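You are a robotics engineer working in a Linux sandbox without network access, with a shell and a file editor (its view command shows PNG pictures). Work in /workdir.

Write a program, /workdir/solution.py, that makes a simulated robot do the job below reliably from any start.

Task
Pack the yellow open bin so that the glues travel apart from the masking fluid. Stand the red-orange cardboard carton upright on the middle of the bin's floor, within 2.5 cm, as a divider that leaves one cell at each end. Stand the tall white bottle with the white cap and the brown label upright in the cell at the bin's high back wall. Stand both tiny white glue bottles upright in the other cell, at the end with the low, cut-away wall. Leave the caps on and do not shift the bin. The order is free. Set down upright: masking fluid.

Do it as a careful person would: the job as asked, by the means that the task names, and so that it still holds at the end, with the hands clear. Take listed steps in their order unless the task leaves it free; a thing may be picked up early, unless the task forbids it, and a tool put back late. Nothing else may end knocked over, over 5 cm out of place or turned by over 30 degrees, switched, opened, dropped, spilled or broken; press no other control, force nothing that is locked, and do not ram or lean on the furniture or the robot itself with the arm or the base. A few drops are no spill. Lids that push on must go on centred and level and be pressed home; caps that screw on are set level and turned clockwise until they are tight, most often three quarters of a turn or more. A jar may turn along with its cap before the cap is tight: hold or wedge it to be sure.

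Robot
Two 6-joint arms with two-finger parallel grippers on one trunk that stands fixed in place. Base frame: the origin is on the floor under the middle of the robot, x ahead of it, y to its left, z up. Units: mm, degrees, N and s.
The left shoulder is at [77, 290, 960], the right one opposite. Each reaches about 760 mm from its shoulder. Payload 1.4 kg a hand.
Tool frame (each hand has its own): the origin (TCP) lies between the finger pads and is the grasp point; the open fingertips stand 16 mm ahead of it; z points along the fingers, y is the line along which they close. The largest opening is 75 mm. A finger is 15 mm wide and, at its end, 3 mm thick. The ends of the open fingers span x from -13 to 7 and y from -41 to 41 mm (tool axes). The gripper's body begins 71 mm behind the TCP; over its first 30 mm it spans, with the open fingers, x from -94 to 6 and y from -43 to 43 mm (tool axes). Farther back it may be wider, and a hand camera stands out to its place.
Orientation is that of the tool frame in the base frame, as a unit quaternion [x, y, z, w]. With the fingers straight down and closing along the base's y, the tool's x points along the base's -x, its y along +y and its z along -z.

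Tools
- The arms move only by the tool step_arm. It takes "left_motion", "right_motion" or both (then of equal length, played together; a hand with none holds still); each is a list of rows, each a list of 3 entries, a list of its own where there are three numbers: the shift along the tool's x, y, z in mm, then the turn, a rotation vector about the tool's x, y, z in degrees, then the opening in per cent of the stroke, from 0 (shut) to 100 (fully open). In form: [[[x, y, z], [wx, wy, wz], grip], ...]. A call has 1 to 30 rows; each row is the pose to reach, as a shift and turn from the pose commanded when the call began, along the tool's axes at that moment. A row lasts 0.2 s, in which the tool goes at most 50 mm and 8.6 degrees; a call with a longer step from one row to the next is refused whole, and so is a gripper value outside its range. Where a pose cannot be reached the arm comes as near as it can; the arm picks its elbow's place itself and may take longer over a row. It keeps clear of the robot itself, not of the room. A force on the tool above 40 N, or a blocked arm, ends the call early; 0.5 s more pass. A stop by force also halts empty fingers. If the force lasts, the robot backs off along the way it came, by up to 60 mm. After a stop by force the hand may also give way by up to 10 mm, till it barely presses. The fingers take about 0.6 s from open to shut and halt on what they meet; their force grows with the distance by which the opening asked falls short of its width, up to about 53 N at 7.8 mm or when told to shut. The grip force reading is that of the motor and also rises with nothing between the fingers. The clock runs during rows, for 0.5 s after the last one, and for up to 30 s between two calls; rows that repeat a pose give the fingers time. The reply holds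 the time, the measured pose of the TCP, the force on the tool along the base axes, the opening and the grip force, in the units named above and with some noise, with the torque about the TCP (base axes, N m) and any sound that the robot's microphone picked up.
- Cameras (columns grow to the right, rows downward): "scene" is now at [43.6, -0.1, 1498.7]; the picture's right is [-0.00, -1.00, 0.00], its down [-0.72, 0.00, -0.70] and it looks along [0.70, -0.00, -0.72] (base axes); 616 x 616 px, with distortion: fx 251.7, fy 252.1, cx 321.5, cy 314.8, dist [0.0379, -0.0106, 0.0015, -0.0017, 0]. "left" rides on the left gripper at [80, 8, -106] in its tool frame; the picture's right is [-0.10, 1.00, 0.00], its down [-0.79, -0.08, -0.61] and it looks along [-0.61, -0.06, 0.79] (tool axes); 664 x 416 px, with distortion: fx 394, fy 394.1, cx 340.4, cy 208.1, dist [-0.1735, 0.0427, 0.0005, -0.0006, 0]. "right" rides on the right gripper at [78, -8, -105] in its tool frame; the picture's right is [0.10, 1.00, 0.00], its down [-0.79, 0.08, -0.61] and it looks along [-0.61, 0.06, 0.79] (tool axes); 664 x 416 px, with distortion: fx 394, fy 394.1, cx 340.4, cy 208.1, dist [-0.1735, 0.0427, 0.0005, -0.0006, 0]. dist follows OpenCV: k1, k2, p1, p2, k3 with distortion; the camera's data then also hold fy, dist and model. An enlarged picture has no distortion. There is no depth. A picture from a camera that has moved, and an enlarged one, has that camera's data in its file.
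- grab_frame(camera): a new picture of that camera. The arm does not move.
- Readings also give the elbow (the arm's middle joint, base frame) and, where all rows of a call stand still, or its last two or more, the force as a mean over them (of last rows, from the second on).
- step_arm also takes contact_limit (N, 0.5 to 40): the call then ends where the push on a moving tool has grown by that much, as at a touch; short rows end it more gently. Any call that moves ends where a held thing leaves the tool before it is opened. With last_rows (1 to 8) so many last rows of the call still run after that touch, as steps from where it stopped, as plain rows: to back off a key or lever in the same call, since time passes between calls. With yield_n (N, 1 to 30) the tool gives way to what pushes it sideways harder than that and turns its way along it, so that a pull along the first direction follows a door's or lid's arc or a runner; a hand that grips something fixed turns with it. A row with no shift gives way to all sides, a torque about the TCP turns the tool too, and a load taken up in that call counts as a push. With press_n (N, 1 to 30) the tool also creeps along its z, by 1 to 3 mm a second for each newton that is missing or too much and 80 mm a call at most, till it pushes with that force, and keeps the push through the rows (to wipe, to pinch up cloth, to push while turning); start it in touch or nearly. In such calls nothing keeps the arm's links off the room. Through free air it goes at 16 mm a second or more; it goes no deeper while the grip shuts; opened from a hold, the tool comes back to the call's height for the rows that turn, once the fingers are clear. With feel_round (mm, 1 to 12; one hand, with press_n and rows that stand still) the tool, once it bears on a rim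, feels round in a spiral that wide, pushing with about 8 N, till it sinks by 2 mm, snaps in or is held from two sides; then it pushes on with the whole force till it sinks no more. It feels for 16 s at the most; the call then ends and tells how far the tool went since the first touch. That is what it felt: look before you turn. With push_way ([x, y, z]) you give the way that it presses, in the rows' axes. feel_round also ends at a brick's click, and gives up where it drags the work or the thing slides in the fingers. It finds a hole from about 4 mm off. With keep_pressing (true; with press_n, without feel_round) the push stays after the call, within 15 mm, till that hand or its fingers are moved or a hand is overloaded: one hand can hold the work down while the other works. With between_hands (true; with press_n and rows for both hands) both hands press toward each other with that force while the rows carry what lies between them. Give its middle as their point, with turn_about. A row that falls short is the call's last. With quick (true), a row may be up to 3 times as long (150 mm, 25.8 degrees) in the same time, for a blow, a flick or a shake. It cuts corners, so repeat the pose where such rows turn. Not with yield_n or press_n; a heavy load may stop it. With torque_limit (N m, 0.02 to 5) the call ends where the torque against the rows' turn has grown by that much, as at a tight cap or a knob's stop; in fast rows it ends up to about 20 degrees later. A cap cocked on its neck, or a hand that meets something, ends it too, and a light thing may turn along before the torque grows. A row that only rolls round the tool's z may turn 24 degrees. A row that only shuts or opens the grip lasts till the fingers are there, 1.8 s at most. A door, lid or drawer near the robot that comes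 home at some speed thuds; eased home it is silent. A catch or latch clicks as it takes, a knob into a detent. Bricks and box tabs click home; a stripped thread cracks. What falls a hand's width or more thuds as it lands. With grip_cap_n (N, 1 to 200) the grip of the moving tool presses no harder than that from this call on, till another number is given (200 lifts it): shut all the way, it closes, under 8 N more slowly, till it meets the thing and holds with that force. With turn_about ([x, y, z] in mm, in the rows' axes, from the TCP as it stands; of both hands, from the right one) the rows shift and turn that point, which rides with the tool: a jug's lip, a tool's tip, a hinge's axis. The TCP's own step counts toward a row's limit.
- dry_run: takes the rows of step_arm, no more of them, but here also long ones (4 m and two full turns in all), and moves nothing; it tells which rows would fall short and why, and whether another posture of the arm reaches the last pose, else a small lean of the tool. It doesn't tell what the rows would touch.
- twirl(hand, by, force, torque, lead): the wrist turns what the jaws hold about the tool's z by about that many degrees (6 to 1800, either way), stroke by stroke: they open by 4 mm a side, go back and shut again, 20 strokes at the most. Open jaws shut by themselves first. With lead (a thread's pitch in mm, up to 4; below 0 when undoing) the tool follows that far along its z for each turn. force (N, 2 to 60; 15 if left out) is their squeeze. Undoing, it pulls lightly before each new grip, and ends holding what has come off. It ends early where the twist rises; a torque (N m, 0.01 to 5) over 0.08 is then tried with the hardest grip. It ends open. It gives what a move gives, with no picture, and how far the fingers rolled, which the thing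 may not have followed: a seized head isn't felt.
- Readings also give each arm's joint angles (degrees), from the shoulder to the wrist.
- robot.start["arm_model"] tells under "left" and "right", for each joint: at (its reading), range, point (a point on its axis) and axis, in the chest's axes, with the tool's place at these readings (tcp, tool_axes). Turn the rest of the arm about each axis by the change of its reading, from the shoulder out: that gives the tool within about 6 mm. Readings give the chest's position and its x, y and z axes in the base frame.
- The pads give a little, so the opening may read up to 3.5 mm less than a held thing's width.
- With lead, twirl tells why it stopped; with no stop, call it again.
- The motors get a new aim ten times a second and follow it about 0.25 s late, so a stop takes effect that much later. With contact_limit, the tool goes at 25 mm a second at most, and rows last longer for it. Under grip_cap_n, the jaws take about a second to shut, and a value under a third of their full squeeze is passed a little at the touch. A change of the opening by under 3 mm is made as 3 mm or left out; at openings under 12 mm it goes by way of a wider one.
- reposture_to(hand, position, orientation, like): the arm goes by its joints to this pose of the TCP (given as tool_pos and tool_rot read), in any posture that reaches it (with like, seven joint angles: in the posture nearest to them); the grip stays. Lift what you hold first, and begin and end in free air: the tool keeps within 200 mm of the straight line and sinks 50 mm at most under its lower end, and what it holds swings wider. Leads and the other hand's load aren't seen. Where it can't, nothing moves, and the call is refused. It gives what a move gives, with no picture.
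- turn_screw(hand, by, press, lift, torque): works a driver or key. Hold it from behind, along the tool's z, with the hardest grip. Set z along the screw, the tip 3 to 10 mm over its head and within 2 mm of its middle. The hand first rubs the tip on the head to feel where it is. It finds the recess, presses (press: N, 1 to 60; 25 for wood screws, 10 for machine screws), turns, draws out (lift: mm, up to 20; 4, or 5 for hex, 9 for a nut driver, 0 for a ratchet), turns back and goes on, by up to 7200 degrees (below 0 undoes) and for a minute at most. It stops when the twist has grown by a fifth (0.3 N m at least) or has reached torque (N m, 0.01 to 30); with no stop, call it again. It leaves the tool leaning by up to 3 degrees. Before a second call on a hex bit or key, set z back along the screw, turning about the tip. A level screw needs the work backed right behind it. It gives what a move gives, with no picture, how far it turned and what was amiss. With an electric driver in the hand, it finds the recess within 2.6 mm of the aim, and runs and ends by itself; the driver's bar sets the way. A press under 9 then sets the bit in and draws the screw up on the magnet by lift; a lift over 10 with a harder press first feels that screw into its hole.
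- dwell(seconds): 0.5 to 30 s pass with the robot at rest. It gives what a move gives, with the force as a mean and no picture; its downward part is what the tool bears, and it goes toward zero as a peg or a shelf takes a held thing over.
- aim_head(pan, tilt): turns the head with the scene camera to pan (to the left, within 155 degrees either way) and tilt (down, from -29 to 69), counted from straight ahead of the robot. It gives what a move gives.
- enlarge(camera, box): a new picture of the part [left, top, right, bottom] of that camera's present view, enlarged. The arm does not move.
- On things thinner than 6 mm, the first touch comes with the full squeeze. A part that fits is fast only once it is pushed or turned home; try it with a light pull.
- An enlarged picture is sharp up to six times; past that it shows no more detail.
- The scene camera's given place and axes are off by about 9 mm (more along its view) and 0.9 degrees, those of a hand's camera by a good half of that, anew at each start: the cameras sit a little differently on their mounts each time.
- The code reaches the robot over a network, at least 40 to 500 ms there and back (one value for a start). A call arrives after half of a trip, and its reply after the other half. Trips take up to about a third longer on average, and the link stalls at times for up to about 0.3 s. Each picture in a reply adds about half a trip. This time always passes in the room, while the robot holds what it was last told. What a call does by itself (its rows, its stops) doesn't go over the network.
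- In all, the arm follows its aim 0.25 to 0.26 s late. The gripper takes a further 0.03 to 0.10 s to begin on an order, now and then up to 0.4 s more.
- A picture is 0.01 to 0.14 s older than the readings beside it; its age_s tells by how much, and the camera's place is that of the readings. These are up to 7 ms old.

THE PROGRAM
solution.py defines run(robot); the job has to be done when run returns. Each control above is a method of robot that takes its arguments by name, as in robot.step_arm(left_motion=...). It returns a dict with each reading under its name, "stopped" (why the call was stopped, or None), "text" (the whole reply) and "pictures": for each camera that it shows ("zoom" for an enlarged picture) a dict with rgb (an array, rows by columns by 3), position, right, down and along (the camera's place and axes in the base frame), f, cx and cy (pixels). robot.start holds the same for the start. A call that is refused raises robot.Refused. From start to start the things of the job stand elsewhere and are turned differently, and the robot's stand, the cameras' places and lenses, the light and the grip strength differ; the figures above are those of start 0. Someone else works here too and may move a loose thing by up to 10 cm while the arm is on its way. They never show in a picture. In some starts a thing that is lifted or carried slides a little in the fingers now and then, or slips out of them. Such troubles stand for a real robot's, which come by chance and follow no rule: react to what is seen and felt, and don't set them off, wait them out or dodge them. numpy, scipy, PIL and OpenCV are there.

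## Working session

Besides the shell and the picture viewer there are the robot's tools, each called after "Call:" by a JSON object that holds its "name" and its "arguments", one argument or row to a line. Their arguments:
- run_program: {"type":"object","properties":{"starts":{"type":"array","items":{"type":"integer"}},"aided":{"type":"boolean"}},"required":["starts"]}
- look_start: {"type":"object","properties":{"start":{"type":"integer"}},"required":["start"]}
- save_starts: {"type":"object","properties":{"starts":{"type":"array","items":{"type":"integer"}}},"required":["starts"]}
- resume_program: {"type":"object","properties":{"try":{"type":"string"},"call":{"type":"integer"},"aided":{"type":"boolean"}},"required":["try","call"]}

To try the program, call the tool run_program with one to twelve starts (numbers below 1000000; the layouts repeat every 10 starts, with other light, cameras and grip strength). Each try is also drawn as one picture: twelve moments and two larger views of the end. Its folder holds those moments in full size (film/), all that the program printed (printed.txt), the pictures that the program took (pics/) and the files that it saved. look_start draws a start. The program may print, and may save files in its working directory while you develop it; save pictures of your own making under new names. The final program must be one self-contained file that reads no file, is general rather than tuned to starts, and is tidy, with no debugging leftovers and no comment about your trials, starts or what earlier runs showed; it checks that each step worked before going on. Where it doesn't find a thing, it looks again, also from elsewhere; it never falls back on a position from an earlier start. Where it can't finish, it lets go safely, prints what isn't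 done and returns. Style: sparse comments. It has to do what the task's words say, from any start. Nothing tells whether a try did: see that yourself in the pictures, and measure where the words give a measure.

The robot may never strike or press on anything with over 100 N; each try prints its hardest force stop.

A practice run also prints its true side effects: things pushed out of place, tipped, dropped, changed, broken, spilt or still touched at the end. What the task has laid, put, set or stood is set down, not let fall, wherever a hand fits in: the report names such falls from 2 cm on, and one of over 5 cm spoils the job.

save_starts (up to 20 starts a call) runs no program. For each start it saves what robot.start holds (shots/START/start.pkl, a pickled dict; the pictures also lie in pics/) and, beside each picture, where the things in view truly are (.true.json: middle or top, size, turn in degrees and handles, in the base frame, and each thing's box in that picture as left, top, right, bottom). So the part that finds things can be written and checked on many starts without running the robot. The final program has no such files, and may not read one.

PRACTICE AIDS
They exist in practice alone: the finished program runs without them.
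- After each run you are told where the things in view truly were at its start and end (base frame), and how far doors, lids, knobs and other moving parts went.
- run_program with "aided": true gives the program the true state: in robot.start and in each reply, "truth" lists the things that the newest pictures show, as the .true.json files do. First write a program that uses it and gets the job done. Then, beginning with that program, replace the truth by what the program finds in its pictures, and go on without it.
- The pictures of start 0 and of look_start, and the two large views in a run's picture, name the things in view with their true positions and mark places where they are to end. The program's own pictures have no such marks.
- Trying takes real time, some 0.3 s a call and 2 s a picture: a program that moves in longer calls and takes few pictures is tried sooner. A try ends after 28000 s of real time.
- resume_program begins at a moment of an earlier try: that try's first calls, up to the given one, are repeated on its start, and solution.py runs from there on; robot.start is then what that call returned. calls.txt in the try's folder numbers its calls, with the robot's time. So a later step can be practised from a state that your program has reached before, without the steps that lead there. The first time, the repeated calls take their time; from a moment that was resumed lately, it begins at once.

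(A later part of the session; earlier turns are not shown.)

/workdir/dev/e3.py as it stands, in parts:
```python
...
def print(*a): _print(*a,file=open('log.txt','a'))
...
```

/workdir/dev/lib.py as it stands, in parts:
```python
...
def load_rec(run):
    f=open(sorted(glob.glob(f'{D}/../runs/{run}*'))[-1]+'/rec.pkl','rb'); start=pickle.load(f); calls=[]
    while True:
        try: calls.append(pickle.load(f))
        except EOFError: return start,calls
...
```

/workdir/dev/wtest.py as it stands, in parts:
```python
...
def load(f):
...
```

View /workdir/dev/m0.png

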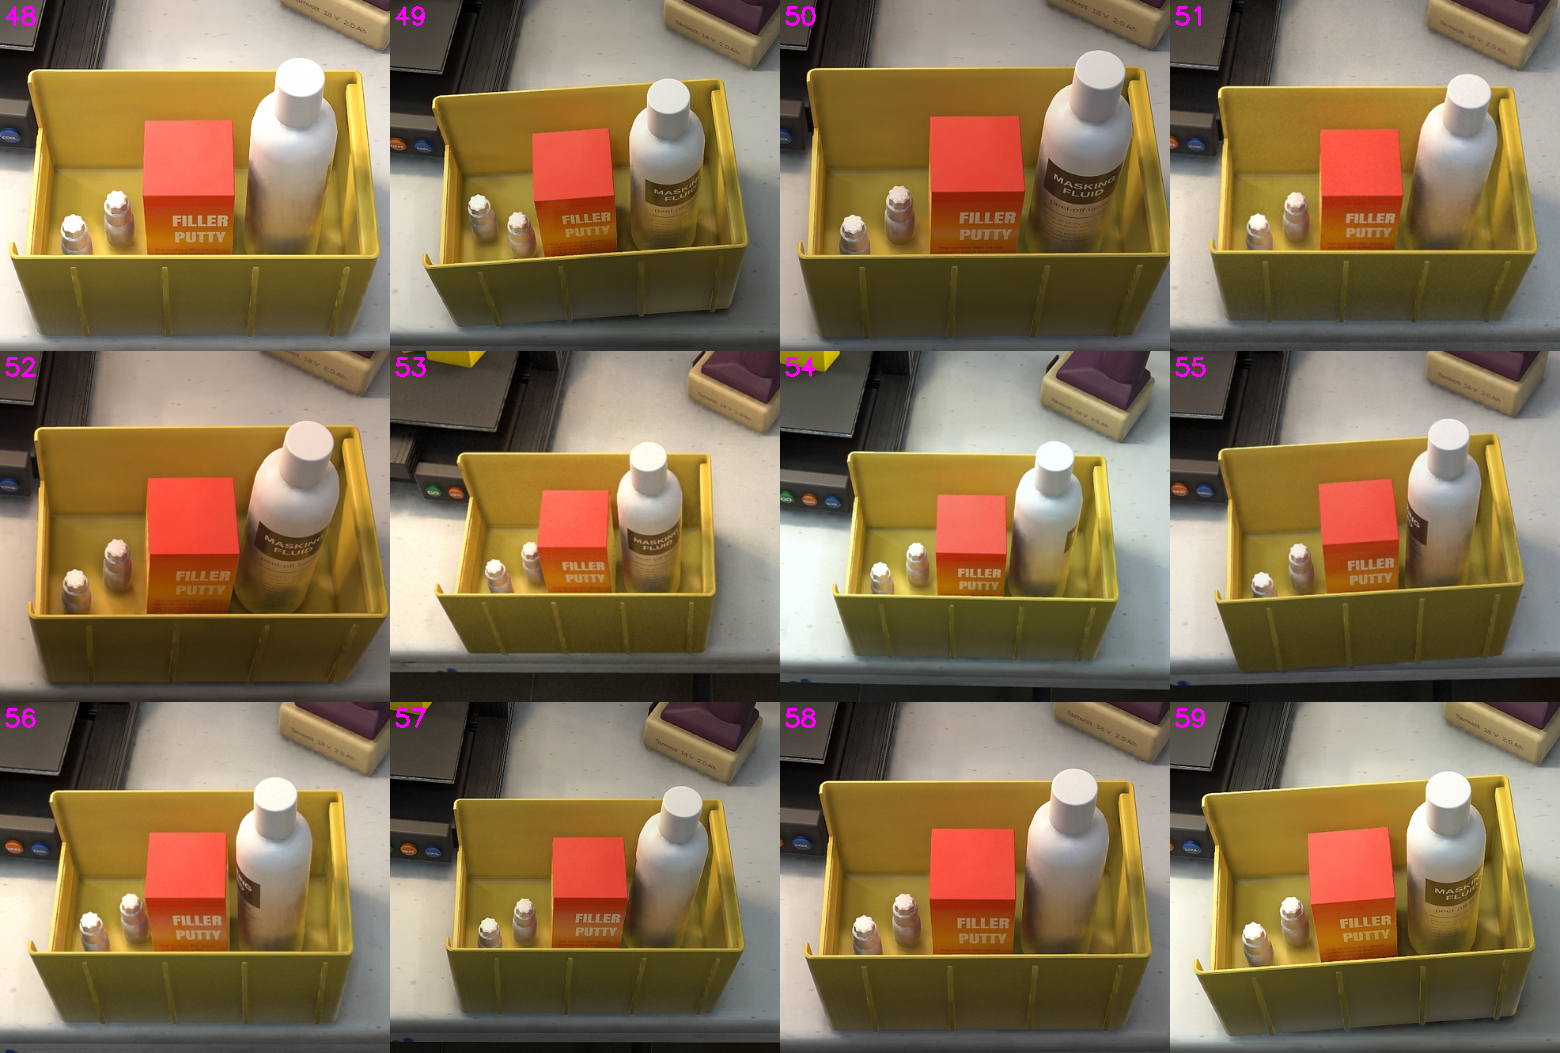

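```bash
cd /workdir/runs; python - <<'E'
import cv2, numpy as np, json, glob
P=sorted(glob.glob('022_start58/pics/*.png'))
sel=[p for p in P if int(p.split('/')[-1][:3])>=160]
print(' '.join(p.split('/')[-1][:-4]+(':%d'%json.load(open(p[:-3]+'json'))['position'][2] if 'right' in p else '') for p in sel))
E
grep -n dwell 022_start58/calls.txt; cd ../dev; cat > t24.py <<'E'
from lib import *
import glob
for run in sorted(glob.glob('../runs/01[4678]_*'))+glob.glob('../runs/020_*'):
    run=run[8:]; st,calls=load_rec(run); last=None; tool=None; hist=[]
    for i,(n,kw,o) in enumerate([('s',{},st)]+list(calls)):
        T=o.get('truth') or []; T=T.get('things',[]) if isinstance(T,dict) else T
        if 'left_tool_pos' in o: hist.append(np.array(o['left_tool_pos']))
        for t in T:
            if t['name']=='hex driver' and 'centre' in t:
                c=np.array(t['centre'])
                if last is not None and np.linalg.norm(c-last)>1.2: print(run,i,c-last,'left tool rel. to driver since last seen',[(h-c).round().tolist() for h in hist[-4:]])
                last=c; hist=hist[-1:]
    del st,calls
E
python t24.py 2>&1 | cut -c1-220
```

```text
166_zoom 167_zoom 168_zoom 169_zoom 170_zoom 173_right:916 175_right:886 181_right:852 195_zoom 196_zoom 197_zoom 198_zoom 199_zoom 200_zoom 201_zoom 202_zoom 203_zoom 204_zoom 208_right:915 213_right:884 215_right:854 229_zoom 230_zoom 231_zoom 232_zoom 234_zoom 235_zoom 236_zoom 237_zoom 238_zoom 239_zoom 242_right:917 244_right:885 249_right:853 255_right:888 256_zoom 258_right:1027 259_zoom 262_right:1029 263_zoom 267_right:1032 268_zoom 270_right:923 271_zoom 273_right:869 274_zoom 283_zoom 284_zoom 285_zoom 286_zoom 287_zoom
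158:158 205.6 s dwell
159:159 207.2 s dwell
190:190 241.7 s dwell
191:191 243.4 s dwell
017_start38 68 [ 1. -1.  0.] left tool rel. to driver since last seen [[-56.0, -77.0, 26.0], [-54.0, -78.0, 27.0]]
```

```bash
cd /workdir/runs; python - <<'E'
import cv2, numpy as np
def tile(n):
    im=cv2.imread(f'022_start58/pics/{n}.png'); h=260; im=cv2.resize(im,(int(im.shape[1]*h/im.shape[0]),h)); cv2.putText(im,n,(4,18),0,0.6,(255,0,255),2); return im
rows=[('181_right','202_zoom','215_right'),('249_right','237_zoom','255_right')]
cv2.imwrite('../dev/m0.png',np.vstack([np.hstack([tile(n) for n in r]) for r in rows]))
E
sed -n 152,160p 022_start58/calls.txt | tr '\n' ';'; sed -n 184,192p 022_start58/calls.txt | tr '\n' ';'; cd ..; cmp solution.py dev/final_a.py && echo same; grep -n '#' solution.py; grep -n -E 'open\(|import |truth|sleep' solution.py; awk 'length>120' solution.py | wc -l
```

```text
152 196.3 s step_arm;153 196.5 s grab_frame;154 198.1 s step_arm;155 199.2 s step_arm;156 201.1 s step_arm;157 203.9 s step_arm;158 205.6 s dwell;159 207.2 s dwell;160 208.9 s step_arm;184 232.5 s grab_frame;185 233.9 s step_arm;186 235.0 s step_arm;187 236.1 s step_arm;188 238.0 s step_arm;189 240.0 s step_arm;190 241.7 s dwell;191 243.4 s dwell;192 244.5 s step_arm;same
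20:# ---------------------------------------------------------------- geometry
185:# ---------------------------------------------------------------- shapes (mm)
190:# Sections of a finger: z, the two ends in x, the thickness.
227:# ---------------------------------------------------------------- pictures
263:        self.enough = 0.45 if self.vivid else 0.6  # The share of its outline that tells it from other things.
264:        self.floor = 0.5 * (colour in (pale, white))  # White takes on the hue and shade of what is near.
509:# ---------------------------------------------------------------- robot
572:    COMPLIANCE = np.array([0.72, 0.72, 0.72, 5.7, 5.7, 5.7])  # degrees per N m
651:            # In free air, what goes beyond friction is a steady offset, which the next call makes up for.
752:# ---------------------------------------------------------------- planning
839:# ---------------------------------------------------------------- the job
850:        self.unseen = set()  # What only the hands' cameras could make out.
867:    # -- looking with the head
943:    # -- looking with a hand
1016:            hand.wait()  # The fingers may still be closing.
1025:    # -- choosing
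1140:    # -- handling
6:import collections
7:import contextlib
8:import copy
9:import functools
10:import itertools
12:import cv2
13:import numpy as np
14:from scipy.spatial import ConvexHull
15:from scipy.spatial.transform import Rotation
0
```

View /workdir/dev/m0.png

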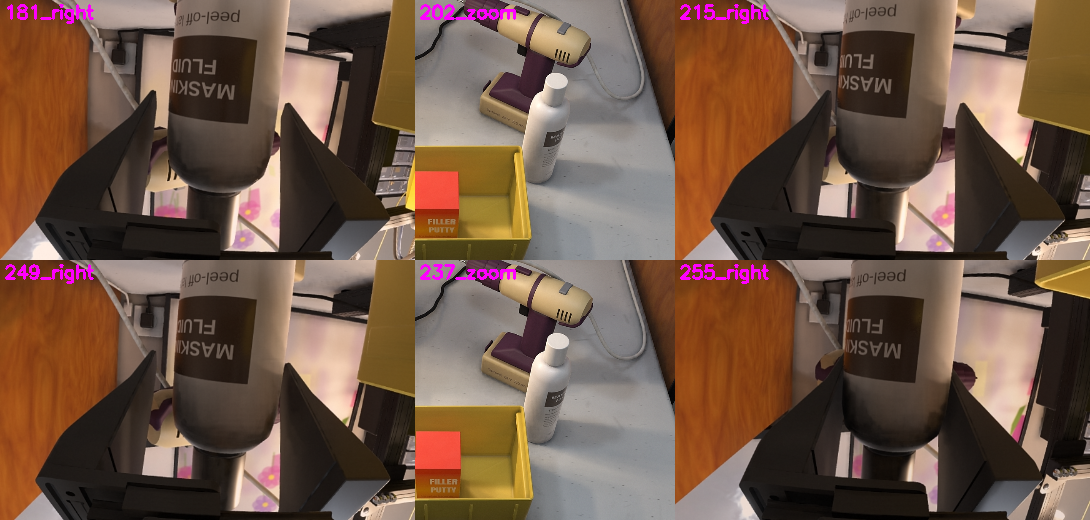

